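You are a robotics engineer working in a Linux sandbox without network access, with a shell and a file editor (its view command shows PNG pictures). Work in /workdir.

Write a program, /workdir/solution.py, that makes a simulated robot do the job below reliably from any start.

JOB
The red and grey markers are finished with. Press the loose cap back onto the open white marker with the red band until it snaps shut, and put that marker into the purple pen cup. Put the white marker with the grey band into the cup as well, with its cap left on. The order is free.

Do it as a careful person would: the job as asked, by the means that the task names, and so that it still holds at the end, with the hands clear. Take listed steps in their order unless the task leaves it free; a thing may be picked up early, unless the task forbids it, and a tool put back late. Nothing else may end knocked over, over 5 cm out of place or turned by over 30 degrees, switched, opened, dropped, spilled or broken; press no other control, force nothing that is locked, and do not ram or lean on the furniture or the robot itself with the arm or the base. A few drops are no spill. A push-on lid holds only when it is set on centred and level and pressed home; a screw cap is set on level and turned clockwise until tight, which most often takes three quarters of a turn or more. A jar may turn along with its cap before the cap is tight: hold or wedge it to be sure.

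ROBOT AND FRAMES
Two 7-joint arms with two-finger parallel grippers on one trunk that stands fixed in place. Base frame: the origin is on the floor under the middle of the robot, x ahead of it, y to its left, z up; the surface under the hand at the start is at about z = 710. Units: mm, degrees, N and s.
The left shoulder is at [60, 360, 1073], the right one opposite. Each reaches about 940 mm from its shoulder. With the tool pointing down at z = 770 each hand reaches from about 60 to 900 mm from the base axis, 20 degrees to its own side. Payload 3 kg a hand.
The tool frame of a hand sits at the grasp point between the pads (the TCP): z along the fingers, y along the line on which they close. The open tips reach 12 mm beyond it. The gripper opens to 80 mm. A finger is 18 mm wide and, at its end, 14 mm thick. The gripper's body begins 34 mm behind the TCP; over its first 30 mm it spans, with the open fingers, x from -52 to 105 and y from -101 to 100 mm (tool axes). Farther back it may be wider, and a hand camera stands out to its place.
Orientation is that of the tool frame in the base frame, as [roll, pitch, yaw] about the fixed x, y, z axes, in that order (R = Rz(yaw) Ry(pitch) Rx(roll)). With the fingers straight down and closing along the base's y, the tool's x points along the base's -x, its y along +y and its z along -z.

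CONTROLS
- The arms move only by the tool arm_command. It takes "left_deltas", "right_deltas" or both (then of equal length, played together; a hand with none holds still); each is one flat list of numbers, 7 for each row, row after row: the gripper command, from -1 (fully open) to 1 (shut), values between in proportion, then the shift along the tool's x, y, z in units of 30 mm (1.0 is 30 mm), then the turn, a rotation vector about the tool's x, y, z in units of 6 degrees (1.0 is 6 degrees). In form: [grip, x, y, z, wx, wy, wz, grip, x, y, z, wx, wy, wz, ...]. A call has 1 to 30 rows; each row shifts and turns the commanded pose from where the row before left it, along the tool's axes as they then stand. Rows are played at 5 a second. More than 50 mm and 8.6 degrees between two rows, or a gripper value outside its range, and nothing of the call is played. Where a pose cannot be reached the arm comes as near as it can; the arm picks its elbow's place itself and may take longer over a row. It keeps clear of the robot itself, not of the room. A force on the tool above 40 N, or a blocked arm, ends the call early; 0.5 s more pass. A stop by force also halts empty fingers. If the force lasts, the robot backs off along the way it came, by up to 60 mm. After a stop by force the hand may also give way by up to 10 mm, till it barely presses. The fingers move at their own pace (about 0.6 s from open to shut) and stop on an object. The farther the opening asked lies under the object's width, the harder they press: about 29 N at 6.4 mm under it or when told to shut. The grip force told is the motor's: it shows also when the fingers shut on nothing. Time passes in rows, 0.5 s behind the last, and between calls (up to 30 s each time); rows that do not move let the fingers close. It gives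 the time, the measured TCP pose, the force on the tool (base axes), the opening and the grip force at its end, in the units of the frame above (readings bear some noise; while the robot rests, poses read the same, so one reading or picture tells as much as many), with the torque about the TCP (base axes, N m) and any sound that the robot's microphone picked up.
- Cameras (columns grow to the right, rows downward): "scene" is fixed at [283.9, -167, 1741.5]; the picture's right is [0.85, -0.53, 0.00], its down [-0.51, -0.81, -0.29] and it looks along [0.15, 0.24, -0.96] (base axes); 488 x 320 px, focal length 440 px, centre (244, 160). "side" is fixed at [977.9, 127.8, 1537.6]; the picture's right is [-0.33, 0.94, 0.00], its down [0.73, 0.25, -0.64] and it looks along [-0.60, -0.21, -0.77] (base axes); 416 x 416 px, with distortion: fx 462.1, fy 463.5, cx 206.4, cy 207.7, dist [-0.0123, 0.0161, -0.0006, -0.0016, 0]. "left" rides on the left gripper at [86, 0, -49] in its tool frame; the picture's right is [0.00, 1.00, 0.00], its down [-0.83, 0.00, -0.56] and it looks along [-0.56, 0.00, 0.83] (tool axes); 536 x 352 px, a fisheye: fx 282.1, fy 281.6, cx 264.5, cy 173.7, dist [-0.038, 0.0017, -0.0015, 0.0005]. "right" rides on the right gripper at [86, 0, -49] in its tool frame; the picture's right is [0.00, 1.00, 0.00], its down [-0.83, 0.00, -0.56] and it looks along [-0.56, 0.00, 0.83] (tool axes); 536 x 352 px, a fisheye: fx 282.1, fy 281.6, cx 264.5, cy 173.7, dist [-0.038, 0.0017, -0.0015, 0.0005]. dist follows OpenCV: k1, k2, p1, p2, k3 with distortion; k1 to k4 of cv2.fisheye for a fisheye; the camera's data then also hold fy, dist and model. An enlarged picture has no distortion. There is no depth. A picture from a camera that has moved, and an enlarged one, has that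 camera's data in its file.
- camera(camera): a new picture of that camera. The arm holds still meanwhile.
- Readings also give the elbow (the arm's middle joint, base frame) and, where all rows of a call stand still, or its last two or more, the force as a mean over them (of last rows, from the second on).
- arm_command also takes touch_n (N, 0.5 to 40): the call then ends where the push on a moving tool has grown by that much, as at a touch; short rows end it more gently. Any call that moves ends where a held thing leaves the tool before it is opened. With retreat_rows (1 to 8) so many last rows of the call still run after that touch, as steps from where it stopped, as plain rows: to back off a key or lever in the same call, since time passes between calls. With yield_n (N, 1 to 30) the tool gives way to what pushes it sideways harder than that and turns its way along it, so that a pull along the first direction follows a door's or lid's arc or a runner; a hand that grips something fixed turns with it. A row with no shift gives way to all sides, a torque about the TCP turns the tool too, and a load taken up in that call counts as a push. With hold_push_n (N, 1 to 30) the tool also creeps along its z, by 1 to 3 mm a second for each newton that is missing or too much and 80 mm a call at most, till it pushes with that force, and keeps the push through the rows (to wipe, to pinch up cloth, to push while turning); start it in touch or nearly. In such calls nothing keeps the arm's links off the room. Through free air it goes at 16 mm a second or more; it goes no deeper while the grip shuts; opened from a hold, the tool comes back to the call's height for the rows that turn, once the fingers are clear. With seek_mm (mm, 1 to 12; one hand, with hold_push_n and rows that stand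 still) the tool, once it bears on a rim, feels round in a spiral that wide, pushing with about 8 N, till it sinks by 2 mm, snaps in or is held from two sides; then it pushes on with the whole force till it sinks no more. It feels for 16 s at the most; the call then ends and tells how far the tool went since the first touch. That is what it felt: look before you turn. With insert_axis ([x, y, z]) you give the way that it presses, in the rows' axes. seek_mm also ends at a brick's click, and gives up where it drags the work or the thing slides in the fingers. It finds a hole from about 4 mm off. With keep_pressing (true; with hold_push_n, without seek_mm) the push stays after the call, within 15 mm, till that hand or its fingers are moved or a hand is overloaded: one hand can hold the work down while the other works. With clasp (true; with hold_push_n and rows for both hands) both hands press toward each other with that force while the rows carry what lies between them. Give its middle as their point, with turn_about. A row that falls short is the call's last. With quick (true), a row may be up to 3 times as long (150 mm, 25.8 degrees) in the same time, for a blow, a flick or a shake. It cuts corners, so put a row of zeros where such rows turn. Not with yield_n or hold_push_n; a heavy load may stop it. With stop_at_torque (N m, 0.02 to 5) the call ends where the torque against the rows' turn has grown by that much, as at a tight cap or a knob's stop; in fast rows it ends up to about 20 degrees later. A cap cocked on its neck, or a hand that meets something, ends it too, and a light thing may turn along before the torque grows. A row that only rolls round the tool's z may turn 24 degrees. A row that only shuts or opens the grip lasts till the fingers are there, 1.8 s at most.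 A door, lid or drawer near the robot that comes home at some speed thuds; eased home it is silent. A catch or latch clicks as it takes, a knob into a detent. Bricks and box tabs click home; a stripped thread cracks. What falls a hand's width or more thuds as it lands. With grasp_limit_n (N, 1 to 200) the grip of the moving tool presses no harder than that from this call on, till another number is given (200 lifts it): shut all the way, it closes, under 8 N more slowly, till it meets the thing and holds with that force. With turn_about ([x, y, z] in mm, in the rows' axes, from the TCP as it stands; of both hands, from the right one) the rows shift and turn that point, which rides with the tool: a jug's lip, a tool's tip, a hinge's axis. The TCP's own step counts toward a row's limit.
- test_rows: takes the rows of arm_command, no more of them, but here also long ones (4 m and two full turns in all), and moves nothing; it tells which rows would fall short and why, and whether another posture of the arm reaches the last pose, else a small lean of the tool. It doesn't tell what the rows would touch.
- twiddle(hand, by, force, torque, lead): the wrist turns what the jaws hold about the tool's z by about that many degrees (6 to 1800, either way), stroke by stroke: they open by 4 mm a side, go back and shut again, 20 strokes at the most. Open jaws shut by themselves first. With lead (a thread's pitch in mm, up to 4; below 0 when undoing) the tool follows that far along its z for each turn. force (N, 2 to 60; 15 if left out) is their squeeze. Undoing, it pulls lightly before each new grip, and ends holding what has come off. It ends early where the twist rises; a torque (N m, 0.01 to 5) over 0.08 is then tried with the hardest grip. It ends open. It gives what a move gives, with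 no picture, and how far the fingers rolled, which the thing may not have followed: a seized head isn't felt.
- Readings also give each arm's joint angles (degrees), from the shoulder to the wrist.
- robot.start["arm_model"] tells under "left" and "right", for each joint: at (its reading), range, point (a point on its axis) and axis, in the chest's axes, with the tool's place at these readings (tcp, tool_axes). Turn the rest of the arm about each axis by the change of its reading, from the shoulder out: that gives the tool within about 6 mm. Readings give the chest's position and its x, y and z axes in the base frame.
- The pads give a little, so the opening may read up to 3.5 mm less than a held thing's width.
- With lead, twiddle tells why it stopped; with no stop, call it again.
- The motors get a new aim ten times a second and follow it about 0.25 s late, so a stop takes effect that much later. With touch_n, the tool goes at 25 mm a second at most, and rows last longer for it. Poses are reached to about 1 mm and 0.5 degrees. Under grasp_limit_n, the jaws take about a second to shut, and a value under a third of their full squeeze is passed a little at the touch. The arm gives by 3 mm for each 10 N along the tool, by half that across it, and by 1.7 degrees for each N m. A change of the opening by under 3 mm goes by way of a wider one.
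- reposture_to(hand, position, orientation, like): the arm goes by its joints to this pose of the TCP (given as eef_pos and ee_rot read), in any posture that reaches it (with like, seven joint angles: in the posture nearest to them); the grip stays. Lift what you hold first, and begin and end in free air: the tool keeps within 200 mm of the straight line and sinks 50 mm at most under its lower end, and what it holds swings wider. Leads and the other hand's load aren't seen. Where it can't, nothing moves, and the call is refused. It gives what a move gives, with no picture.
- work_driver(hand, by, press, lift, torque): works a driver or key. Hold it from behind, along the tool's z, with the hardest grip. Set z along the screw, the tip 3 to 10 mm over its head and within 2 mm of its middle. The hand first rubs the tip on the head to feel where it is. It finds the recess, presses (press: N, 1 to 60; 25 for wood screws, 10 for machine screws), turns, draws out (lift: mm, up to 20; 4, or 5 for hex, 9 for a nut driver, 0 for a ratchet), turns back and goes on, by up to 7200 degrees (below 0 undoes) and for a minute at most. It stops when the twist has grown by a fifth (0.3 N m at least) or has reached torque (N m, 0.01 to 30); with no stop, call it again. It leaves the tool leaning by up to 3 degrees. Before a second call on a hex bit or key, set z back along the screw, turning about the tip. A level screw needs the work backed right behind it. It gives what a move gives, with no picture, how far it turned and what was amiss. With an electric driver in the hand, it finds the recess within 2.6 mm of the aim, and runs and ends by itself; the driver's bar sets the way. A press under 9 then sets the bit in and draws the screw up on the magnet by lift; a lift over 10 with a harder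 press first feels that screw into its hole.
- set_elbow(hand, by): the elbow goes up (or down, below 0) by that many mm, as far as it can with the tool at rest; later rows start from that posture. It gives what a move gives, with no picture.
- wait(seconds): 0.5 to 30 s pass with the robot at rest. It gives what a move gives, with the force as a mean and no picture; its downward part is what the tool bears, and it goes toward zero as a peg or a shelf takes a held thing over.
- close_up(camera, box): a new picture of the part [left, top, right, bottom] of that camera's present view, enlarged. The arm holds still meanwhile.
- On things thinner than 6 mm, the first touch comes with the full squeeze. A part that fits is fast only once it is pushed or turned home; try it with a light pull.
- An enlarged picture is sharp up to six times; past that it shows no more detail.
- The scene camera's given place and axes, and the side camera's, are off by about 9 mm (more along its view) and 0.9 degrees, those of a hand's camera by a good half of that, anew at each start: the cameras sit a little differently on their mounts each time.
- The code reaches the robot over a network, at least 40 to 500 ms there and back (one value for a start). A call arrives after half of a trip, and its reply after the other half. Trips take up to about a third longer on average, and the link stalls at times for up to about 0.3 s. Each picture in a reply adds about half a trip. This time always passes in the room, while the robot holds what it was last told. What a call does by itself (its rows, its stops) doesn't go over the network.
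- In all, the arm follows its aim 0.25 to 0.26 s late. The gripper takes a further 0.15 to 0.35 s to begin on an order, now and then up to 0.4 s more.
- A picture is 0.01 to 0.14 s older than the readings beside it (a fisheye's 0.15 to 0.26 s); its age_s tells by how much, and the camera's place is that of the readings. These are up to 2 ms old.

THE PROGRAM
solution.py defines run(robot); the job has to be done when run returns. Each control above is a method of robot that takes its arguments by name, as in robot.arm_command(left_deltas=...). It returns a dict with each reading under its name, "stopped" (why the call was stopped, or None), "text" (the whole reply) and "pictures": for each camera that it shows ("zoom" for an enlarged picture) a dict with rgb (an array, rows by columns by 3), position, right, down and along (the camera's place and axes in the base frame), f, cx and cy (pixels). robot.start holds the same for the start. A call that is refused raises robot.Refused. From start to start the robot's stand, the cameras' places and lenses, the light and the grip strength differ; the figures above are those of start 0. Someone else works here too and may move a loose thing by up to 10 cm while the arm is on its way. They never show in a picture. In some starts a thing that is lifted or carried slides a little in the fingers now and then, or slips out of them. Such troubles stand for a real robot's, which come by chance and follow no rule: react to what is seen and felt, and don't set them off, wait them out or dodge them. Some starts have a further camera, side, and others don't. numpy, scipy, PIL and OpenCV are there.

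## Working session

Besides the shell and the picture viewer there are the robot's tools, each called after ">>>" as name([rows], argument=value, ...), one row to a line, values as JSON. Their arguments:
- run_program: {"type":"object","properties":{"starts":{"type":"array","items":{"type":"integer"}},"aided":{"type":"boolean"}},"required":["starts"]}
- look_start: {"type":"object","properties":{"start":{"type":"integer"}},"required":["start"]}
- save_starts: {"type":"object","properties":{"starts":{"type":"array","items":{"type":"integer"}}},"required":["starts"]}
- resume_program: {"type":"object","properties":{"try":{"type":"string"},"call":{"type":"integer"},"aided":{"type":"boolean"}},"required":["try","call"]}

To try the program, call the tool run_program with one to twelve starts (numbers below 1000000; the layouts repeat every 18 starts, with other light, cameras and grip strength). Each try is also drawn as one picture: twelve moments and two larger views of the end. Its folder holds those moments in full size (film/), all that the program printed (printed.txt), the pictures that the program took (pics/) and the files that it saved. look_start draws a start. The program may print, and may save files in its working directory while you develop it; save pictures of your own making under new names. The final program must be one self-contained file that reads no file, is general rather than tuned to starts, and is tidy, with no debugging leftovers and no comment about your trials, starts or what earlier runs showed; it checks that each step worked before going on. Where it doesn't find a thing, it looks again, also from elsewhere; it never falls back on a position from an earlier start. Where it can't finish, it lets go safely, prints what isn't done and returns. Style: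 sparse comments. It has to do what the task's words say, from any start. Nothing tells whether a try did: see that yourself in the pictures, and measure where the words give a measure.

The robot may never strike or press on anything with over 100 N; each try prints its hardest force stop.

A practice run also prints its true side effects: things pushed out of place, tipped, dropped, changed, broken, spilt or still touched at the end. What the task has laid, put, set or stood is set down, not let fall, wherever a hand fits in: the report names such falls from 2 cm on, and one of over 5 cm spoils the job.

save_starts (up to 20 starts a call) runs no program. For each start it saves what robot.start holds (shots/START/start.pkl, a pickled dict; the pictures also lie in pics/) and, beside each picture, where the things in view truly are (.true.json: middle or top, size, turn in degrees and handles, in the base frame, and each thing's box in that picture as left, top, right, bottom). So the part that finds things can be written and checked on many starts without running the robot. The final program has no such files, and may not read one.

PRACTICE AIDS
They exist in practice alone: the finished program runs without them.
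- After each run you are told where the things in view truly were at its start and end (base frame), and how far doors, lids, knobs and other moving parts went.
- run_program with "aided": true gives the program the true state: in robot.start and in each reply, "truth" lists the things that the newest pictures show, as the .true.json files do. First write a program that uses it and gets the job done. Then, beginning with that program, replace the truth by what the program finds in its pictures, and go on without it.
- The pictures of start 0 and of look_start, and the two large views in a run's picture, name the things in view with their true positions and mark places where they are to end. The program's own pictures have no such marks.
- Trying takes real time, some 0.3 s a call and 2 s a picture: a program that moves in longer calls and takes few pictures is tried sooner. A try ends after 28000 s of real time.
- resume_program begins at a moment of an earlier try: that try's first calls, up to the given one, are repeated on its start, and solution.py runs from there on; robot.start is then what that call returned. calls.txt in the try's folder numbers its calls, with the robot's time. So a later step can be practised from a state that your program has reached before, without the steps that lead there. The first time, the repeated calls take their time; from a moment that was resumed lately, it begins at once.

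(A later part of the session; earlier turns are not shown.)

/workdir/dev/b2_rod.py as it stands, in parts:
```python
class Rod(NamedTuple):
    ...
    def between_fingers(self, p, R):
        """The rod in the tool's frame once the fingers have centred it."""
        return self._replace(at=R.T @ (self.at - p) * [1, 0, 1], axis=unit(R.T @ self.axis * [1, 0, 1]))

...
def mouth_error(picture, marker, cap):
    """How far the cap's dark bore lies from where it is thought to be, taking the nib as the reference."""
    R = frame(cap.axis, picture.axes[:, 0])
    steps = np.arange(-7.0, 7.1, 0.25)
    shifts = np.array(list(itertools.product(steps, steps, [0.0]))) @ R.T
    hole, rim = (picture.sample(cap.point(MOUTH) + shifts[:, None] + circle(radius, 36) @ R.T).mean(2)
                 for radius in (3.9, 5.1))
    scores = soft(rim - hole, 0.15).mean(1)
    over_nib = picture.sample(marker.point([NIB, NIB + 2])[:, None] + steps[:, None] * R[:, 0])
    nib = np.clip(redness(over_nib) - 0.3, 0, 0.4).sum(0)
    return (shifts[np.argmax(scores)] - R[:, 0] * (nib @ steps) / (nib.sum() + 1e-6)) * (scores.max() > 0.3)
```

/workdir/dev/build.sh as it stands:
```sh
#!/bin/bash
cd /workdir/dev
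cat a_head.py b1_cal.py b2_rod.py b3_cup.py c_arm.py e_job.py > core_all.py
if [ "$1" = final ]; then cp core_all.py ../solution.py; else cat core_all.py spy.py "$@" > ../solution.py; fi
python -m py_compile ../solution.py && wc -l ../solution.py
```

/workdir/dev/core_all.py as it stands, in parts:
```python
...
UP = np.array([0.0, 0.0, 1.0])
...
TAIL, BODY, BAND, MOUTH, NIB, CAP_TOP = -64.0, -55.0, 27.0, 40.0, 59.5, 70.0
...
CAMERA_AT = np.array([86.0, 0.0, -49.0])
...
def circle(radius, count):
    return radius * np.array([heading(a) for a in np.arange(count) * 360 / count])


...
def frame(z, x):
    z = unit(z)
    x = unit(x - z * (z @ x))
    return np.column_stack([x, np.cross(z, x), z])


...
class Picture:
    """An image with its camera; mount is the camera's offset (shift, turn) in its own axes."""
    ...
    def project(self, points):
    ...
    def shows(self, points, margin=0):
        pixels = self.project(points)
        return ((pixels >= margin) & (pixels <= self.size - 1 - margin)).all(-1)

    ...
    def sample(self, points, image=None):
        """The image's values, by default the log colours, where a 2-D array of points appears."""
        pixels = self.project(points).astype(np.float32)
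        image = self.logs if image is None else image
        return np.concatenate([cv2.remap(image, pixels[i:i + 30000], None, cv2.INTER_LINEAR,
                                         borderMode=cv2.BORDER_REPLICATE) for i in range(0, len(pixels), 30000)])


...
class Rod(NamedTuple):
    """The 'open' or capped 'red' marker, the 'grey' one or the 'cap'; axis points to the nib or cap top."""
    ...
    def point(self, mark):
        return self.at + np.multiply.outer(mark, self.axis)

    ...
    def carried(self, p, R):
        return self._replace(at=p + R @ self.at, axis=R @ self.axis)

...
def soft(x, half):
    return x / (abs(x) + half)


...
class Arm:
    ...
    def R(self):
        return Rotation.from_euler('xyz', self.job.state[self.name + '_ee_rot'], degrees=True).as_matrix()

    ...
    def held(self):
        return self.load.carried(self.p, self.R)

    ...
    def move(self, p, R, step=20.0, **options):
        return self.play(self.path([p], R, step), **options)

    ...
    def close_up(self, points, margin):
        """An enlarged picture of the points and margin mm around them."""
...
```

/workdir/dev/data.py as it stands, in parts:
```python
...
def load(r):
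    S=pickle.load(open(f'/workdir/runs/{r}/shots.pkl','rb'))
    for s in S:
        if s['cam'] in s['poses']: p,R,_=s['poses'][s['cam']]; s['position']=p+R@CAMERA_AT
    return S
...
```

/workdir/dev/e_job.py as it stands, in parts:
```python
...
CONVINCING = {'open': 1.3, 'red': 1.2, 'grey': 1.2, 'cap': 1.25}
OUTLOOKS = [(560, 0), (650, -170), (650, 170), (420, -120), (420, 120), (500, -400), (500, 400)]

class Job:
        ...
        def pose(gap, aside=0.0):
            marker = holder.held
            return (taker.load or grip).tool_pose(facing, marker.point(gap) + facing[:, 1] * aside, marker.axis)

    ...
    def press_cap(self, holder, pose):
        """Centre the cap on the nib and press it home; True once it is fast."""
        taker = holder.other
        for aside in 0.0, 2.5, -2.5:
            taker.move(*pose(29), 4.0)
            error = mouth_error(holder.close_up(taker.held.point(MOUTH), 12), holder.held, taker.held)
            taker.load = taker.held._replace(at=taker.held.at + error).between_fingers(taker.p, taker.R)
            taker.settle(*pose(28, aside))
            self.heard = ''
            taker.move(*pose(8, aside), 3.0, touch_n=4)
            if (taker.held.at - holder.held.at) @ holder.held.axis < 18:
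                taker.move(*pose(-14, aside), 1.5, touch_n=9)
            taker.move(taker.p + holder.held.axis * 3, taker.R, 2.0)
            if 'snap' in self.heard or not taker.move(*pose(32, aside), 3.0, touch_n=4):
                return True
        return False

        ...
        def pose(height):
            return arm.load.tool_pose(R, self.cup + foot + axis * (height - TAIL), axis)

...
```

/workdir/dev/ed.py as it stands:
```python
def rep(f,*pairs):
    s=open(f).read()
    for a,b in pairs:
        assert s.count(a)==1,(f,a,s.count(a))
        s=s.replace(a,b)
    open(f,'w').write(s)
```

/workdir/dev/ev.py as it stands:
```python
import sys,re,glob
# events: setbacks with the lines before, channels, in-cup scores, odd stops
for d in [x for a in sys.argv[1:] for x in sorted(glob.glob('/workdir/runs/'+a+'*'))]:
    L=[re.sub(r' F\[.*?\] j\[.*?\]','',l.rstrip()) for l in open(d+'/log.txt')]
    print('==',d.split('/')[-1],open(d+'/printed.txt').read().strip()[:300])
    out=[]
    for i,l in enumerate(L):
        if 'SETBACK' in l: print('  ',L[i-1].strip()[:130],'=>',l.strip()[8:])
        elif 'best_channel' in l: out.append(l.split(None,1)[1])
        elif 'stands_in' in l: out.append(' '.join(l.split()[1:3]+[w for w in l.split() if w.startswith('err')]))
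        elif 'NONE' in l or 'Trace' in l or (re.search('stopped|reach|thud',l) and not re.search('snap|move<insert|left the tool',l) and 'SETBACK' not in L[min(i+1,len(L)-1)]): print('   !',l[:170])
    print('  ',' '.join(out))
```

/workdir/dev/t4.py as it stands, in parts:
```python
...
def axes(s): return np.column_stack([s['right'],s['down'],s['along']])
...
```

>>> run_program(starts=[40,41,42,43,44,45])

```text
start 40: the program ran to its end; ended at 353 s after 195 calls; force stops 0; side effects: none; picture: runs/021_start40/film.png
truly, at the start (base frame, mm): red marker middle [681.0, -131.0, 716.0], turned -127.0 degrees; pen cup middle [432.0, 111.0, 759.0], turned -90.0 degrees; grey marker middle [330.0, -34.0, 716.0], turned -92.0 degrees; lilac marker cap middle [465.0, 131.0, 820.0], turned -154.0 degrees; mint green marker cap middle [451.0, 123.0, 823.0], turned -139.0 degrees; pine green marker cap middle [463.0, 90.0, 826.0], turned 106.0 degrees; salmon marker cap middle [451.0, 80.0, 829.0], turned 79.0 degrees; yellow marker cap middle [438.0, 72.0, 825.0], turned 84.0 degrees; light blue marker cap middle [397.0, 117.0, 831.0], turned 27.0 degrees; turquoise marker cap middle [423.0, 74.0, 825.0], turned 101.0 degrees; orchid pink marker cap middle [403.0, 87.0, 819.0], turned 62.0 degrees; pine green marker middle [456.0, 109.0, 775.0], turned 106.0 degrees; salmon marker middle [455.0, 94.0, 777.0], turned 79.0 degrees; lilac marker middle [443.0, 118.0, 772.0], turned -154.0 degrees; yellow marker middle [442.0, 93.0, 775.0], turned 84.0 degrees; mint green marker middle [435.0, 107.0, 774.0], turned -139.0 degrees
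truly, at the end (base frame, mm): red marker middle [440.0, 139.0, 778.0], turned -103.0 degrees; pen cup middle [432.0, 110.0, 759.0], turned -90.0 degrees; grey marker middle [427.0, 129.0, 777.0], turned -66.0 degrees; red marker cap middle [442.0, 145.0, 832.0], turned -103.0 degrees; striped drawing middle [402.0, -227.0, 711.0]; grey marker cap middle [417.0, 137.0, 830.0], turned -66.0 degrees; lilac marker cap middle [466.0, 129.0, 820.0], turned -159.0 degrees; mint green marker cap middle [451.0, 121.0, 824.0], turned -138.0 degrees; light blue marker cap middle [397.0, 115.0, 831.0], turned 45.0 degrees
truly, parts that move: table drawer slides from 0 (shut) to 300 (open) mm: 0 at the start, 0 to 0 on the way, 0 at the end

start 41: the program ran to its end; ended at 320 s after 189 calls; force stops 0; side effects: none; picture: runs/021_start41/film.png
truly, at the start (base frame, mm): red marker middle [681.0, -181.0, 716.0], turned -127.0 degrees; pen cup middle [432.0, 61.0, 759.0], turned -90.0 degrees; grey marker middle [330.0, -84.0, 716.0], turned -92.0 degrees; lilac marker cap middle [465.0, 81.0, 820.0], turned -154.0 degrees; pine green marker cap middle [463.0, 40.0, 826.0], turned 106.0 degrees; mint green marker cap middle [451.0, 73.0, 823.0], turned -139.0 degrees; salmon marker cap middle [451.0, 30.0, 829.0], turned 79.0 degrees; yellow marker cap middle [438.0, 22.0, 825.0], turned 84.0 degrees; turquoise marker cap middle [423.0, 24.0, 825.0], turned 101.0 degrees; light blue marker cap middle [396.0, 67.0, 831.0], turned 27.0 degrees; pine green marker middle [456.0, 59.0, 775.0], turned 106.0 degrees; salmon marker middle [455.0, 44.0, 777.0], turned 79.0 degrees; orchid pink marker cap middle [403.0, 37.0, 819.0], turned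 62.0 degrees; lilac marker middle [443.0, 68.0, 772.0], turned -154.0 degrees; yellow marker middle [442.0, 43.0, 775.0], turned 84.0 degrees; striped drawing middle [402.0, -277.0, 711.0]
truly, at the end (base frame, mm): red marker middle [444.0, 83.0, 778.0], turned -108.0 degrees; pen cup middle [430.0, 60.0, 759.0], turned -88.0 degrees; grey marker middle [426.0, 90.0, 778.0], turned -80.0 degrees; striped drawing middle [402.0, -277.0, 711.0]
truly, parts that move: table drawer slides from 0 (shut) to 300 (open) mm: 0 at the start, 0 to 0 on the way, 0 at the end

start 42: the program ran to its end; ended at 321 s after 170 calls; force stops 0; side effects: none; picture: runs/021_start42/film.png
truly, at the start (base frame, mm): red marker middle [681.0, -81.0, 716.0], turned -127.0 degrees; pen cup middle [432.0, 161.0, 759.0], turned -90.0 degrees; grey marker middle [330.0, 16.0, 716.0], turned -92.0 degrees; lilac marker cap middle [465.0, 181.0, 820.0], turned -154.0 degrees; mint green marker cap middle [451.0, 173.0, 823.0], turned -139.0 degrees; pine green marker cap middle [463.0, 141.0, 826.0], turned 106.0 degrees; salmon marker cap middle [451.0, 130.0, 829.0], turned 79.0 degrees; yellow marker cap middle [438.0, 122.0, 825.0], turned 84.0 degrees; light blue marker cap middle [396.0, 167.0, 831.0], turned 27.0 degrees; turquoise marker cap middle [423.0, 124.0, 825.0], turned 101.0 degrees; pine green marker middle [456.0, 159.0, 775.0], turned 106.0 degrees; orchid pink marker cap middle [403.0, 137.0, 819.0], turned 62.0 degrees; salmon marker middle [455.0, 144.0, 777.0], turned 79.0 degrees; lilac marker middle [443.0, 168.0, 772.0], turned -154.0 degrees; yellow marker middle [442.0, 143.0, 775.0], turned 84.0 degrees; mint green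 marker middle [435.0, 157.0, 774.0], turned -139.0 degrees
truly, at the end (base frame, mm): red marker middle [446.0, 182.0, 778.0], turned -106.0 degrees; pen cup middle [431.0, 159.0, 759.0], turned -88.0 degrees; grey marker middle [422.0, 159.0, 782.0], turned -82.0 degrees; red marker cap middle [451.0, 191.0, 831.0], turned -106.0 degrees; lilac marker cap middle [464.0, 180.0, 820.0], turned -152.0 degrees; mint green marker cap middle [450.0, 172.0, 823.0], turned -137.0 degrees; pine green marker cap middle [462.0, 139.0, 827.0], turned 108.0 degrees; light blue marker cap middle [397.0, 146.0, 829.0], turned 33.0 degrees; grey marker cap middle [412.0, 135.0, 829.0], turned -82.0 degrees; lilac marker middle [442.0, 166.0, 772.0], turned -152.0 degrees; salmon marker cap middle [450.0, 128.0, 829.0], turned 81.0 degrees; pine green marker middle [457.0, 157.0, 776.0], turned 108.0 degrees; light blue marker middle [403.0, 160.0, 777.0], turned 33.0 degrees; orchid pink marker cap middle [404.0, 133.0, 820.0], turned 69.0 degrees; orchid pink marker middle [415.0, 157.0, 772.0], turned 69.0 degrees; mint green marker middle [434.0, 155.0, 774.0], turned -137.0 degrees

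start 43: the program ran to its end; ended at 342 s after 190 calls; force stops 0; side effects: none; picture: runs/021_start43/film.png
truly, at the start (base frame, mm): red marker middle [681.0, -131.0, 716.0], turned -127.0 degrees; pen cup middle [432.0, 111.0, 759.0], turned -90.0 degrees; grey marker middle [330.0, -34.0, 716.0], turned -92.0 degrees; lilac marker cap middle [465.0, 131.0, 820.0], turned -154.0 degrees; mint green marker cap middle [451.0, 123.0, 823.0], turned -139.0 degrees; pine green marker cap middle [463.0, 90.0, 826.0], turned 106.0 degrees; salmon marker cap middle [451.0, 80.0, 829.0], turned 79.0 degrees; light blue marker cap middle [397.0, 117.0, 831.0], turned 27.0 degrees; yellow marker cap middle [438.0, 72.0, 825.0], turned 84.0 degrees; turquoise marker cap middle [423.0, 74.0, 825.0], turned 101.0 degrees; orchid pink marker cap middle [403.0, 87.0, 819.0], turned 62.0 degrees; pine green marker middle [456.0, 109.0, 775.0], turned 106.0 degrees; salmon marker middle [455.0, 94.0, 777.0], turned 79.0 degrees; lilac marker middle [443.0, 118.0, 772.0], turned -154.0 degrees; yellow marker middle [442.0, 93.0, 775.0], turned 84.0 degrees; mint green marker middle [435.0, 107.0, 774.0], turned -139.0 degrees
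truly, at the end (base frame, mm): red marker middle [441.0, 137.0, 777.0], turned 149.0 degrees; pen cup middle [432.0, 110.0, 759.0], turned -90.0 degrees; grey marker middle [419.0, 131.0, 778.0], turned -66.0 degrees; red marker cap middle [441.0, 146.0, 831.0], turned -91.0 degrees; striped drawing middle [402.0, -227.0, 711.0]; grey marker cap middle [419.0, 131.0, 832.0], turned -66.0 degrees; lilac marker cap middle [466.0, 129.0, 821.0], turned -160.0 degrees; mint green marker cap middle [451.0, 121.0, 824.0], turned -140.0 degrees
truly, parts that move: table drawer slides from 0 (shut) to 300 (open) mm: 0 at the start, 0 to 0 on the way, 0 at the end

start 44: the program ran to its end; ended at 319 s after 179 calls; force stops 0; side effects: none; picture: runs/021_start44/film.png
truly, at the start (base frame, mm): red marker middle [681.0, -181.0, 716.0], turned -127.0 degrees; pen cup middle [432.0, 61.0, 759.0], turned -90.0 degrees; grey marker middle [330.0, -84.0, 716.0], turned -92.0 degrees; lilac marker cap middle [465.0, 81.0, 820.0], turned -154.0 degrees; mint green marker cap middle [451.0, 73.0, 823.0], turned -139.0 degrees; pine green marker cap middle [463.0, 40.0, 826.0], turned 106.0 degrees; light blue marker cap middle [396.0, 67.0, 831.0], turned 27.0 degrees; salmon marker cap middle [451.0, 30.0, 829.0], turned 79.0 degrees; yellow marker cap middle [438.0, 22.0, 825.0], turned 84.0 degrees; turquoise marker cap middle [423.0, 24.0, 825.0], turned 101.0 degrees; orchid pink marker cap middle [403.0, 37.0, 819.0], turned 62.0 degrees; pine green marker middle [456.0, 59.0, 775.0], turned 106.0 degrees; lilac marker middle [443.0, 68.0, 772.0], turned -154.0 degrees; salmon marker middle [455.0, 44.0, 777.0], turned 79.0 degrees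; light blue marker middle [407.0, 73.0, 777.0], turned 27.0 degrees; mint green marker middle [435.0, 57.0, 774.0], turned -139.0 degrees
truly, at the end (base frame, mm): red marker middle [447.0, 84.0, 778.0], turned -94.0 degrees; pen cup middle [434.0, 58.0, 759.0], turned -91.0 degrees; grey marker middle [420.0, 86.0, 778.0], turned -61.0 degrees; striped drawing middle [402.0, -277.0, 711.0]
truly, parts that move: table drawer slides from 0 (shut) to 300 (open) mm: 0 at the start, 0 to 0 on the way, 0 at the end

start 45: the program ran to its end; ended at 396 s after 229 calls; force stops 0; side effects: none; picture: runs/021_start45/film.png
truly, at the start (base frame, mm): red marker middle [681.0, -131.0, 716.0], turned -127.0 degrees; pen cup middle [432.0, 111.0, 759.0], turned -90.0 degrees; grey marker middle [330.0, -34.0, 716.0], turned -92.0 degrees; lilac marker cap middle [465.0, 131.0, 820.0], turned -154.0 degrees; pine green marker cap middle [463.0, 90.0, 826.0], turned 106.0 degrees; mint green marker cap middle [451.0, 123.0, 823.0], turned -139.0 degrees; salmon marker cap middle [451.0, 80.0, 829.0], turned 79.0 degrees; yellow marker cap middle [438.0, 72.0, 825.0], turned 84.0 degrees; light blue marker cap middle [397.0, 117.0, 831.0], turned 27.0 degrees; turquoise marker cap middle [423.0, 74.0, 825.0], turned 101.0 degrees; orchid pink marker cap middle [403.0, 87.0, 819.0], turned 62.0 degrees; pine green marker middle [456.0, 109.0, 775.0], turned 106.0 degrees; salmon marker middle [455.0, 94.0, 777.0], turned 79.0 degrees; lilac marker middle [443.0, 118.0, 772.0], turned -154.0 degrees; yellow marker middle [442.0, 93.0, 775.0], turned 84.0 degrees; mint green marker middle [435.0, 107.0, 774.0], turned -139.0 degrees
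truly, at the end (base frame, mm): red marker middle [446.0, 135.0, 778.0], turned -113.0 degrees; pen cup middle [433.0, 110.0, 759.0], turned -91.0 degrees; grey marker middle [419.0, 132.0, 778.0], turned -65.0 degrees; red marker cap middle [448.0, 143.0, 832.0], turned -114.0 degrees; striped drawing middle [402.0, -227.0, 711.0]; grey marker cap middle [418.0, 133.0, 832.0], turned -65.0 degrees; lilac marker cap middle [467.0, 129.0, 821.0], turned -157.0 degrees; mint green marker cap middle [452.0, 121.0, 824.0], turned -141.0 degrees
truly, parts that move: table drawer slides from 0 (shut) to 300 (open) mm: 0 at the start, 0 to 0 on the way, 0 at the end
```

```bash
cd /workdir/dev; python ev.py 021_ | cut -c1-260; for r in ../runs/021_*; do echo -n "$(basename $r): "; grep -A2 "measure_load" $r/log.txt | grep refine | awk '{print $2,$3,$6,$7,$8}' | tr '\n' '|'; grep -c snap $r/log.txt; grep mouth $r/log.txt; done | cut -c1-300
```

```text
== 021_start40 
   refine open -0.01 [679.0,-131.0,716.0] [0.98,0.21,0.0] moved[-1.8,-0.4,0.0] 5.4d => the open red marker is no longer where it was
   ! 90 154s move<press_cap<cap_marker l [603,-215,849] w11.7 stopped in row 5 (left hand): the force on the tool changed by as much as was asked; the commanded pose now lies 
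   ! 96 161s move<press_cap<cap_marker l [603,-214,846] w11.7 stopped in row 6 (left hand): the force on the tool changed by as much as was asked; the commanded pose now lies 
   ! 104 172s move<press_cap<cap_marker l [597,-225,843] w11.7 stopped in row 8 (left hand): the force on the tool changed by as much as was asked; the commanded pose now lies
   [6.0,18.0] [7.5,28.0] red 0.64 [9.0,9.0] [-10.6,22.7] grey 0.56
== 021_start41 
   refine open -0.05 [683.0,-186.0,716.0] [0.93,0.37,0.0] moved[1.6,-5.0,0.0] 4.4d => the open red marker is no longer where it was
   [3.0,15.0] [9.9,27.3] red 0.63 [-3.0,21.0] [-5.0,28.6] grey 0.56
== 021_start42 
   [6.0,12.0] [7.5,28.0] red 0.69 [3.0,9.0] [-9.9,27.3] grey 0.52
== 021_start43 
   74 130s travel<line_up<cap_marker r [625,-281,804] w0.0 stopped in row 17 (right hand): the held thing left the tool; the commande => the open red marker slipped out
   [6.0,18.0] [7.5,28.0] red 0.66 [-12.0,21.0] [-12.3,26.3] grey 0.45
== 021_start44 
   [9.0,18.0] [5.0,28.6] red 0.68 [-9.0,21.0] [-14.5,25.1] grey 0.55
== 021_start45 
   58 106s move<pick<fetch<cap_marker r [680,-130,764] w0.0 => the open red marker slipped out
   78 133s travel<make_way<look_at<locate r [678,-279,766] w0.1 stopped in row 9 (right hand): the held thing left the tool; the comm => the open red marker slipped out
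   111 180s travel<line_up<cap_marker r [653,-282,807] w0.0 stopped in row 10 (right hand): the held thing left the tool; the command => the open red marker slipped out
   [6.0,18.0] [9.9,27.3] red 0.71 [-12.0,21.0] [-12.3,26.3] grey 0.47
021_start40: open 1.76 moved[-0.0,0.3,0.3] 0.2d |red 1.17 moved[0.2,-0.7,-0.7] 0.0d |grey 1.22 moved[0.0,3.3,-1.2] 0.0d |grey 1.14 moved[-0.0,-1.2,1.2] 0.7d |1
    mouth_error [-3.2,1.2,-1.2] 
    mouth_error [-0.2,4.9,-5.0] 
    mouth_error [7.0,1.6,-1.6] 
021_start41: open 1.77 moved[0.0,0.9,0.4] 0.2d |red 1.15 moved[0.7,-0.5,-0.5] 0.7d |grey 1.27 moved[-0.0,2.1,-0.8] 0.2d |grey 1.13 moved[0.2,-1.5,1.5] 0.0d |1
    mouth_error [1.5,0.5,-0.5] 
021_start42: open 1.75 moved[-0.0,0.9,3.0] 0.2d |red 1.37 moved[0.4,-0.7,-0.7] 0.7d |grey 1.20 moved[0.0,-1.2,-5.2] 0.0d |grey 1.06 moved[1.3,-2.1,2.1] 0.7d |1
    mouth_error [-0.0,0.0,-0.0] 
021_start43: open 1.80 moved[-0.0,-0.5,0.3] 0.2d |red 1.22 moved[0.2,-0.3,-0.3] 0.7d |grey 1.27 moved[-0.0,-0.7,-0.1] 0.2d |grey 1.16 moved[0.2,-1.7,1.7] 0.0d |1
    mouth_error [-0.1,0.4,-0.4] 
021_start44: open 1.74 moved[-0.0,0.4,1.7] 0.0d |red 1.19 moved[0.2,-1.2,-1.2] 0.0d |grey 1.18 moved[-0.0,0.9,-3.0] 0.0d |grey 1.09 moved[0.4,-2.8,2.8] 0.7d |1
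    mouth_error [-0.3,-0.0,-0.0] 
021_start45: open 1.75 moved[0.0,0.3,0.8] 1.2d |red 1.24 moved[-0.4,-0.5,-0.5] 0.7d |grey 1.29 moved[0.0,0.5,-1.3] 0.2d |grey 1.14 moved[-0.0,-2.4,2.4] 0.7d |1
    mouth_error [2.3,-0.9,0.9] 
```

View /workdir/runs/021_start42/film.png

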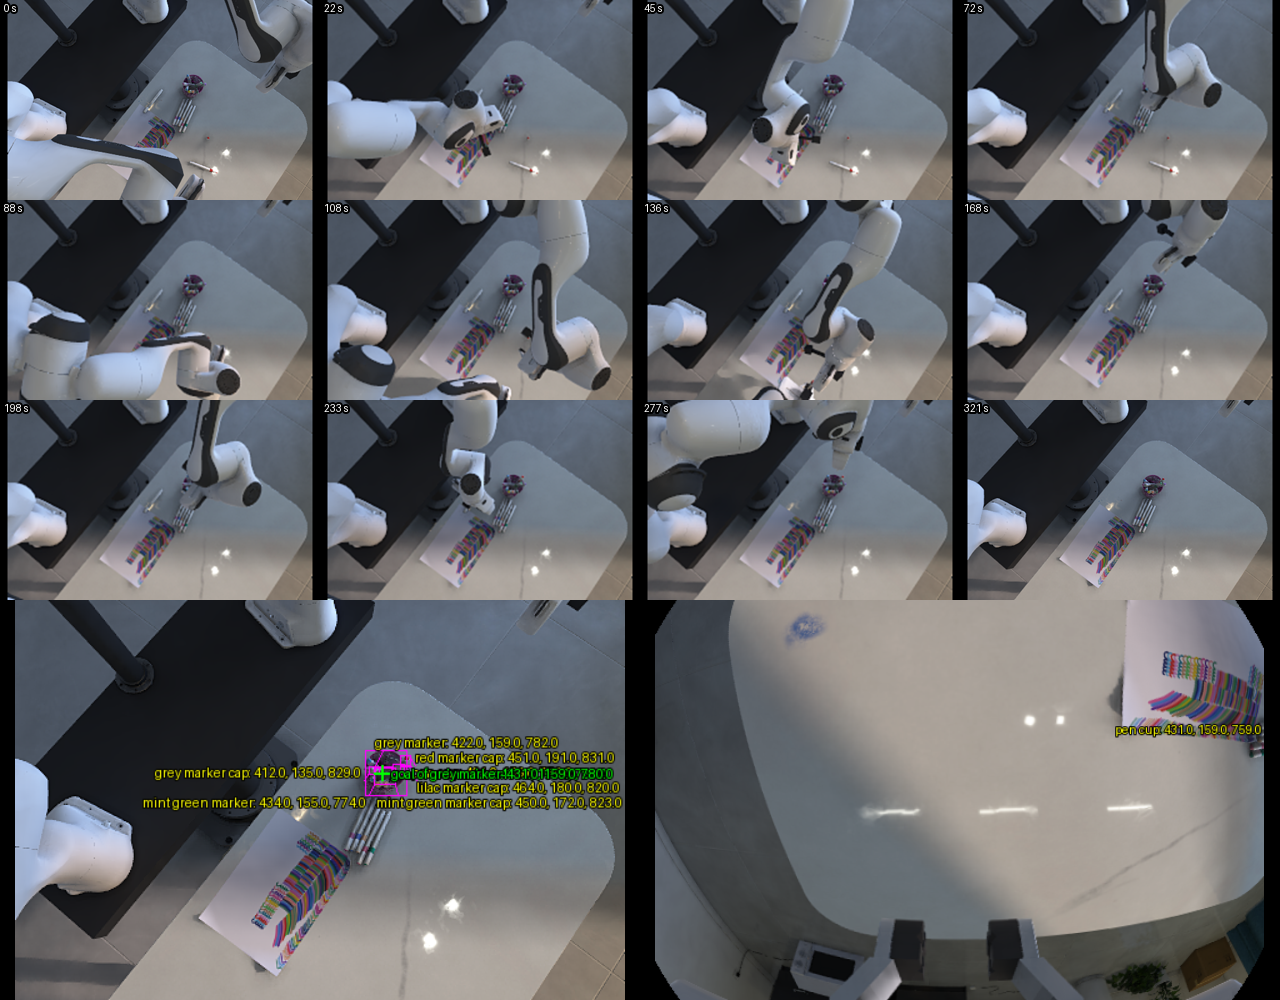

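```bash
cd /workdir/dev && awk '/^7[2-9] /{p=1} /^112 /{p=0} p' ../runs/021_start40/log.txt | sed -e 's/ j\[.*\]//' -e 's/stopped in row \([0-9]*\) ([a-z]* hand): the force on the tool changed.*/TOUCH \1/' | cut -c1-150; grep -n "close_up" ../runs/021_start40/log.txt | grep "press_cap\|measure\|pick" | cut -d: -f2 | cut -d' ' -f1 | tr '\n' ' '
```

```text
72 122s close_up<locate<fetch<cap_marker l [601,-1,922] w80.3
    find_rods 1.12 [506.0,-60.0] | 1.01 [514.0,-62.0] | 0.94 [503.0,-59.0] | 0.94 [500.0,-39.0] 
73 125s grip<pick<fetch<cap_marker l [601,-1,922] w32.2 F[-0.5,-0.4,0.3]
74 127s travel<pick<fetch<cap_marker l [617,-20,822] w32.2 F[0.8,0.0,-0.3]
75 127s close_up<pick<fetch<cap_marker l [617,-20,822] w32.2
    refine cap 1.57 [618.0,-20.0,725.0] [0.0,0.0,1.0] moved[0.4,0.0,0.0] 0.0d 
76 129s move<pick<fetch<cap_marker l [619,-19,767] w32.2 F[0.1,-0.8,0.0]
77 129s close_up<pick<fetch<cap_marker l [619,-19,767] w32.2
    refine cap 1.47 [619.0,-20.0,725.0] [0.0,0.0,1.0] moved[1.1,-0.2,0.0] 0.0d 
78 131s move<pick<fetch<cap_marker l [619,-20,746] w32.2 F[0.2,-0.1,-0.1]
79 133s move<pick<fetch<cap_marker l [620,-20,737] w32.2 F[-0.3,0.1,0.1]
80 135s move<pick<fetch<cap_marker l [618,-20,732] w32.2 F[-0.6,0.2,0.2]
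81 136s grip<pick<fetch<cap_marker l [618,-20,732] w11.7 F[-0.5,-0.4,0.0]
82 138s move<pick<fetch<cap_marker l [618,-19,772] w11.7 F[0.0,-0.3,-0.8]
83 143s travel<line_up<cap_marker r [600,-279,795] w11.3 F[-0.1,0.3,0.1]
84 146s travel<line_up<cap_marker l [599,-186,879] w11.7 F[0.8,0.4,-0.4]
85 146s close_up<measure_load<line_up<cap_marker l [599,-186,879] w11.7
    refine open 1.76 [600.0,-274.0,790.0] [-0.0,0.71,0.71] moved[-0.0,0.3,0.3] 0.2d 
86 148s move<line_up<cap_marker l [599,-200,864] w11.7 F[0.6,0.0,-0.5]
87 150s move<press_cap<cap_marker l [598,-210,854] w11.7 F[-0.4,-0.3,-0.1]
88 150s close_up<press_cap<cap_marker r [600,-279,795] w11.3
    mouth_error [-3.2,1.2,-1.2] 
89 152s move<settle<press_cap<cap_marker l [602,-210,853] w11.7 F[-0.3,0.3,0.5]
90 154s move<press_cap<cap_marker l [603,-215,849] w11.7 F[-0.4,0.7,-0.3] TOUCH 5
91 155s move<press_cap<cap_marker l [602,-213,851] w11.7 F[0.0,-0.7,1.0]
92 157s move<press_cap<cap_marker l [602,-209,855] w11.7 F[0.0,0.0,-0.9]
93 158s move<press_cap<cap_marker l [602,-209,853] w11.7 F[0.2,0.3,-0.6]
94 158s close_up<press_cap<cap_marker r [600,-280,794] w11.3
    mouth_error [-0.2,4.9,-5.0] 
95 160s move<settle<press_cap<cap_marker l [603,-210,851] w11.7 F[0.2,-0.2,0.1]
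96 161s move<press_cap<cap_marker l [603,-214,846] w11.7 F[-0.4,0.5,0.3] TOUCH 6
97 163s move<press_cap<cap_marker l [602,-213,848] w11.7 F[-0.1,0.3,-0.4]
98 164s move<press_cap<cap_marker l [604,-206,853] w11.7 F[0.6,-0.6,0.7]
99 166s move<press_cap<cap_marker l [602,-212,853] w11.7 F[-0.1,0.1,0.8]
100 166s close_up<press_cap<cap_marker r [600,-281,793] w11.3
    mouth_error [7.0,1.6,-1.6] 
101 168s move<settle<press_cap<cap_marker l [597,-213,853] w11.7 F[-0.1,-0.8,0.2]
102 169s move<settle<press_cap<cap_marker l [596,-213,854] w11.7 F[0.2,0.7,0.3]
103 170s move<settle<press_cap<cap_marker l [594,-214,854] w11.7 F[-0.1,0.0,0.6]
104 172s move<press_cap<cap_marker l [597,-225,843] w11.7 F[0.1,0.6,0.1] TOUCH 8
105 176s move<press_cap<cap_marker l [597,-237,829] w11.7 F[2.5,0.1,-0.1] heard: snap TOUCH 18
106 178s move<press_cap<cap_marker l [596,-236,830] w11.7 F[3.5,-1.5,-3.2]
107 180s grip<release<let_go<cap_marker r [598,-283,793] w40.3 F[0.2,-0.5,0.2]
108 183s move<back_off<let_go<cap_marker r [600,-334,841] w40.3 F[-0.4,0.2,-0.4]
109 183s close_up<measure_load<let_go<cap_marker r [600,-334,841] w40.3
    refine red 1.17 [597.0,-279.0,788.0] [-0.0,0.71,0.7] moved[0.2,-0.7,-0.7] 0.0d 
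    best_channel [6.0,18.0] [7.5,28.0] 
110 189s travel<park<insert<stow r [480,-521,999] w40.3 F[0.1,0.2,0.0]
111 192s park<insert<stow r [480,-520,1000] w40.3
75 77 85 88 94 100 109 159 166 
```

```bash
cd /workdir/dev && cat show.py; python show.py a.png 3 420 021_start40:77,85,88,94,100 021_start45:$(grep "close_up<press" ../runs/021_start45/log.txt | cut -d' ' -f1)
```

```text
import sys,pickle,cv2,numpy as np
# show.py out cols width run:n run:n ...
out,cols,w=sys.argv[1],int(sys.argv[2]),int(sys.argv[3]); ims=[]; C={}
for a in sys.argv[4:]:
    r,ns=a.split(':')
    if r not in C: C={r:pickle.load(open(f'/workdir/runs/{r}/shots.pkl','rb'))}
    for n in ns.split(','):
        s=[x for x in C[r] if x['n']==int(n)][0]
        im=s['rgb'][...,::-1]; k=w/max(im.shape[:2]); im=cv2.resize(im,None,fx=k,fy=k,interpolation=cv2.INTER_AREA)
        t=np.zeros((w,w,3),np.uint8); t[:im.shape[0],:im.shape[1]]=im[:w,:w]
        cv2.putText(t,f'{r[4:]}:{n}',(3,14),0,0.45,(0,255,255),1); ims.append(t)
while len(ims)%cols: ims.append(ims[0]*0)
cv2.imwrite('/workdir/v/'+out,np.vstack([np.hstack(ims[i:i+cols]) for i in range(0,len(ims),cols)]))
```

View /workdir/v/a.png

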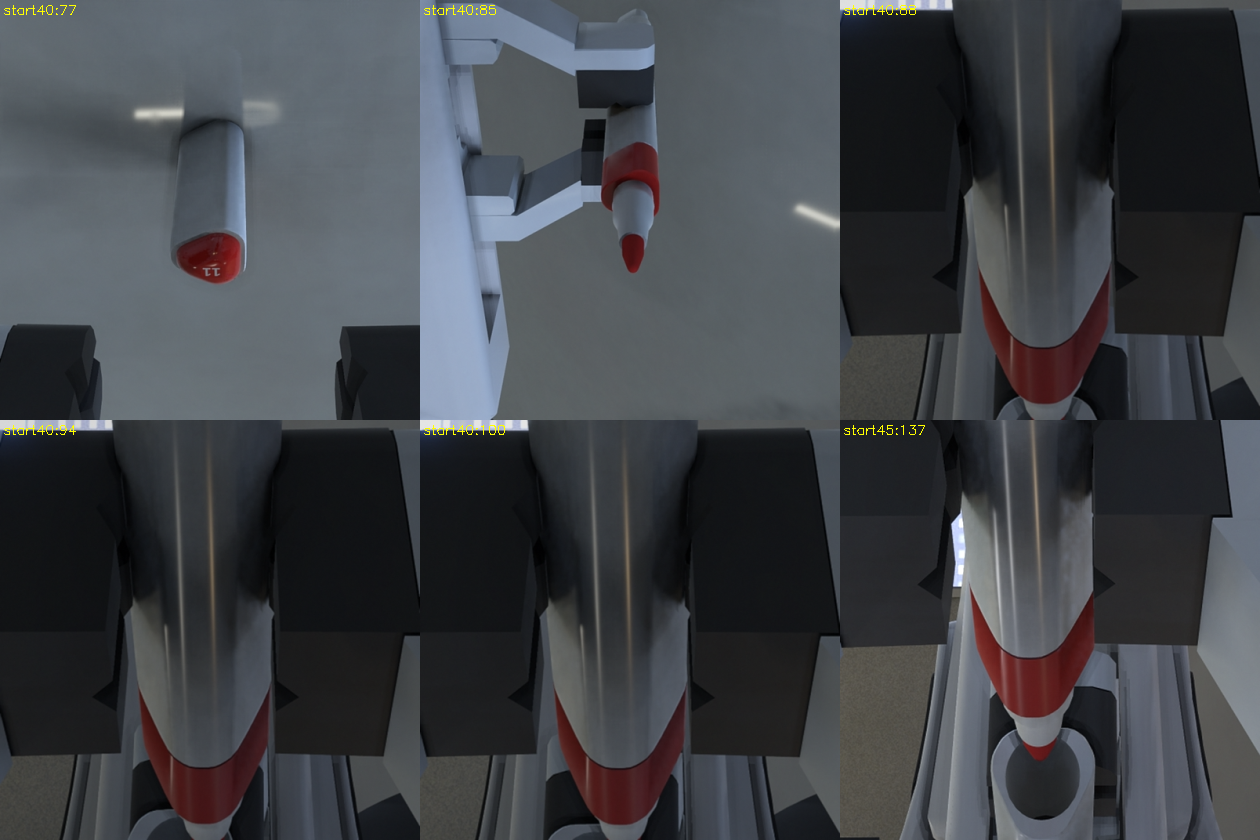

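```bash
cd /workdir/dev && python - <<'E'
import glob,pickle,numpy as np
from scipy.spatial.transform import Rotation
out=[]
for f in sorted(glob.glob('/workdir/shots/*/start.pkl'),key=lambda s:int(s.split('/')[-2])):
    s=pickle.load(open(f,'rb'))
    for h in ('right','left'):
        p=s['pictures'][h]; R=Rotation.from_euler('xyz',s[h+'_ee_rot'],degrees=True).as_matrix()
        out.append([*(R.T@(np.array(p['position'])-s[h+'_eef_pos'])),*(R.T@p['along']),p['f'],p['cx'],p['cy'],*p['rgb'].shape[:2]])
out=np.array(out); np.set_printoptions(precision=3,suppress=True,linewidth=200)
print(len(out)); print(out.min(0)); print(out.max(0)); print(np.round(np.degrees((out[:,9]-out[:,8])/out[:,6]),1))
from core_all import *
for r in sorted(glob.glob('/workdir/runs/019_*')+glob.glob('/workdir/runs/021_*')):
    S=pickle.load(open(r+'/shots.pkl','rb'))
    s=[x for x in S if x['tag'].startswith('picture')][0]
    print(r[-7:],s['cam'],s['f'],s['cy'],s['rgb'].shape,np.round(np.degrees((s['rgb'].shape[0]-s['cy'])/s['f']),1),[np.round(x['mount']*[1,1,1,57,57,57],1) for x in S if 'press_cap' in x['tag']][0])
E
```

```text
36
[ 85.099  -1.    -49.5    -0.563  -0.003   0.826 282.1   264.5   173.7   352.    536.   ]
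[ 87.      1.    -48.5    -0.561   0.002   0.828 282.1   264.5   173.7   352.    536.   ]
[36.2 36.2 36.2 36.2 36.2 36.2 36.2 36.2 36.2 36.2 36.2 36.2 36.2 36.2 36.2 36.2 36.2 36.2 36.2 36.2 36.2 36.2 36.2 36.2 36.2 36.2 36.2 36.2 36.2 36.2 36.2 36.2 36.2 36.2 36.2 36.2]
start25 left 282.1 173.7 (352, 536, 3) 36.2 [ 2.1 -3.2 -4.6 -0.1  0.1 -0. ]
start26 left 282.1 173.7 (352, 536, 3) 36.2 [-0.5 -5.8 -6.   0.6  0.3 -0.4]
start28 left 282.1 173.7 (352, 536, 3) 36.2 [ 2.2  5.2 -9.3 -0.6  0.2 -0.2]
start31 left 282.1 173.7 (352, 536, 3) 36.2 [  1.9   0.5 -10.6  -0.3   0.1   0.1]
start35 left 282.1 173.7 (352, 536, 3) 36.2 [ 5.2 -0.5  5.1 -0.  -0.3 -0.4]
start36 right 282.1 173.7 (352, 536, 3) 36.2 [ 1.3  4.2  3.1 -0.1  0.2  0.2]
start40 right 282.1 173.7 (352, 536, 3) 36.2 [ 2.3  0.4  9.1  0.6 -0.2  0.2]
start41 left 282.1 173.7 (352, 536, 3) 36.2 [-3.1  1.7 -7.7 -0.3 -0.1 -0.1]
start42 right 282.1 173.7 (352, 536, 3) 36.2 [-0.2 -9.5 -8.3  0.6 -0.2  0.1]
start43 left 282.1 173.7 (352, 536, 3) 36.2 [ 0.5  4.2  8.9  0.2 -0.3  0.2]
start44 left 282.1 173.7 (352, 536, 3) 36.2 [ 0.6  0.9 -9.3  0.  -0.2 -0.2]
start45 left 282.1 173.7 (352, 536, 3) 36.2 [4.6 6.5 3.2 0.3 0.4 0. ]
```

```bash
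cd /workdir/dev && cat > t23.py <<'E'
import glob,pickle,numpy as np,cv2
from core_all import *
tiles=[]
for r in sorted(glob.glob('/workdir/runs/01[349]_*')+glob.glob('/workdir/runs/02[1-9]_*')):
    try: S=pickle.load(open(r+'/shots.pkl','rb'))
    except Exception: continue
    for s in S:
        if 'press_cap' not in s['tag']: continue
        h=s['cam']; o='left' if h=='right' else 'right'
        p,R,_=s['poses'][h]; q,Q,_=s['poses'][o]
        if abs(Q[:,2]@R[:,0])<0.8: continue
        pic=Picture({**s,'position':p+R@CAMERA_AT},s['mount'])
        cap=Rod('cap',UP*(CAP_TOP-7.5),-UP).carried(q,Q)
        Rr = frame(cap.axis, pic.axes[:, 0])
        steps = np.arange(-7.0, 7.1, 0.25)
        shifts = np.array(list(itertools.product(steps, steps, [0.0]))) @ Rr.T
        rings=[cap.point(MOUTH) + shifts[:, None] + circle(radius, 36) @ Rr.T for radius in (3.9,5.1)]
        hole,rim=(pic.sample(x).mean(2) for x in rings)
        sc=soft(rim-hole,0.15).mean(1); sc2=(soft(rim-hole,0.15)*pic.shows(rings[1])).mean(1)
        b,b2=sc.argmax(),sc2.argmax()
        vis=pic.shows(cap.point(MOUTH)+circle(5.1,36)@Rr.T).mean()
        print(r[-11:],s['n'],f'vis {vis:.2f} old {sc[b]:.2f}',np.round(shifts[b]@Rr,1)[:2],f'new {sc2[b2]:.2f}',np.round(shifts[b2]@Rr,1)[:2],f'{pic.shows(rings[1][b2]).mean():.2f}')
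        im=np.ascontiguousarray(s['rgb'][...,::-1]).copy()
        for x in pic.project(rings[1][b2]): cv2.circle(im,tuple(int(v) for v in x),2,(0,255,0),-1)
        im=cv2.resize(im,(200,200),interpolation=cv2.INTER_AREA); cv2.putText(im,f'{r[-11:-8]}_{r[-2:]} {sc2[b2]:.2f}',(3,14),0,0.45,(0,255,255),1); tiles.append(im)
while len(tiles)%7: tiles.append(tiles[0]*0)
cv2.imwrite('/workdir/v/a.png',np.vstack([np.hstack(tiles[i:i+7]) for i in range(0,len(tiles),7)]))
E
python t23.py
```

```text
019_start25 97 vis 1.00 old 0.67 [-2. -0.] new 0.67 [-2. -0.] 1.00
019_start26 81 vis 0.64 old 0.51 [-0.2  1.8] new 0.48 [ 4.5 -7. ] 1.00
019_start28 88 vis 1.00 old 0.65 [-3.5 -1. ] new 0.65 [-3.5 -1. ] 1.00
019_start31 128 vis 1.00 old 0.72 [-1.8 -0.5] new 0.72 [-1.8 -0.5] 1.00
019_start35 87 vis 0.64 old 0.54 [ 6.7 -2.7] new 0.46 [ 6.8 -2.5] 0.81
019_start36 88 vis 1.00 old 0.79 [-0.2  0.3] new 0.79 [-0.2  0.3] 1.00
021_start40 88 vis 0.31 old 0.47 [ 6.5 -6.5] new 0.40 [ 6.5 -6.5] 0.75
021_start40 94 vis 0.36 old 0.48 [ 3.8 -6.5] new 0.49 [ 3.8 -6.8] 0.81
021_start40 100 vis 0.22 old 0.46 [-4.5 -2.3] new 0.34 [ 3.5 -7. ] 0.69
021_start41 98 vis 1.00 old 0.79 [-2.3 -0.8] new 0.79 [-2.3 -0.8] 1.00
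021_start42 77 vis 0.36 old 0.63 [0. 0.] new 0.29 [-5.2 -2.8] 0.53
021_start43 100 vis 0.53 old 0.63 [-0.3 -0.5] new 0.46 [-0.3 -0.5] 0.58
021_start44 85 vis 1.00 old 0.73 [0.2 0.5] new 0.73 [0.2 0.5] 1.00
021_start45 137 vis 1.00 old 0.80 [-0.8  1.3] new 0.80 [-0.8  1.3] 1.00
```

View /workdir/v/a.png

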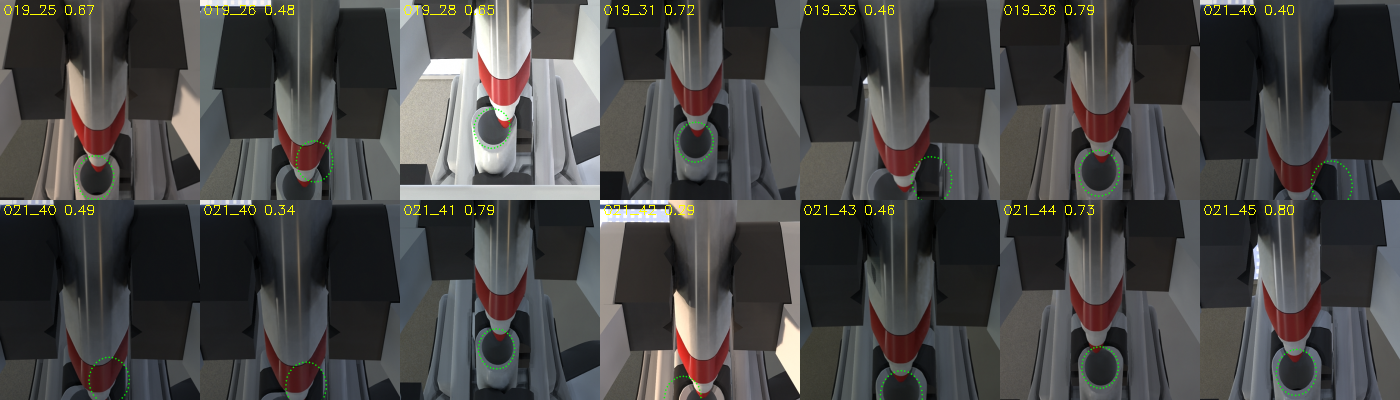

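```bash
cd /workdir/dev && python - <<'E'
from ed import rep
rep('b2_rod.py', ("(scores.max() > 0.3)", "(scores.max() > 0.52)"))
rep('e_job.py',
("""            taker.move(*pose(29), 4.0)
            error = mouth_error(holder.close_up(taker.held.point(MOUTH), 12), holder.held, taker.held)
            taker.load = taker.held._replace(at=taker.held.at + error).between_fingers(taker.p, taker.R)
""", """            p, R = pose(29)
            taker.move(p + holder.R @ BESIDE_NIB, R, 6.0)
            picture = holder.close_up([taker.held.point(MOUTH), holder.held.point(NIB)], 12)
            error = mouth_error(picture, holder.held, taker.held)
            taker.load = taker.held._replace(at=taker.held.at + error).between_fingers(taker.p, taker.R)
            taker.move(*pose(29, aside), 5.0)
"""),
("""OUTLOOKS = [""", """BESIDE_NIB = np.array([0.0, 16.0, 8.5])  # where the hand holding the marker sees the whole bore of the cap
OUTLOOKS = ["""))
E
./build.sh
```

```text
1159 ../solution.py
```

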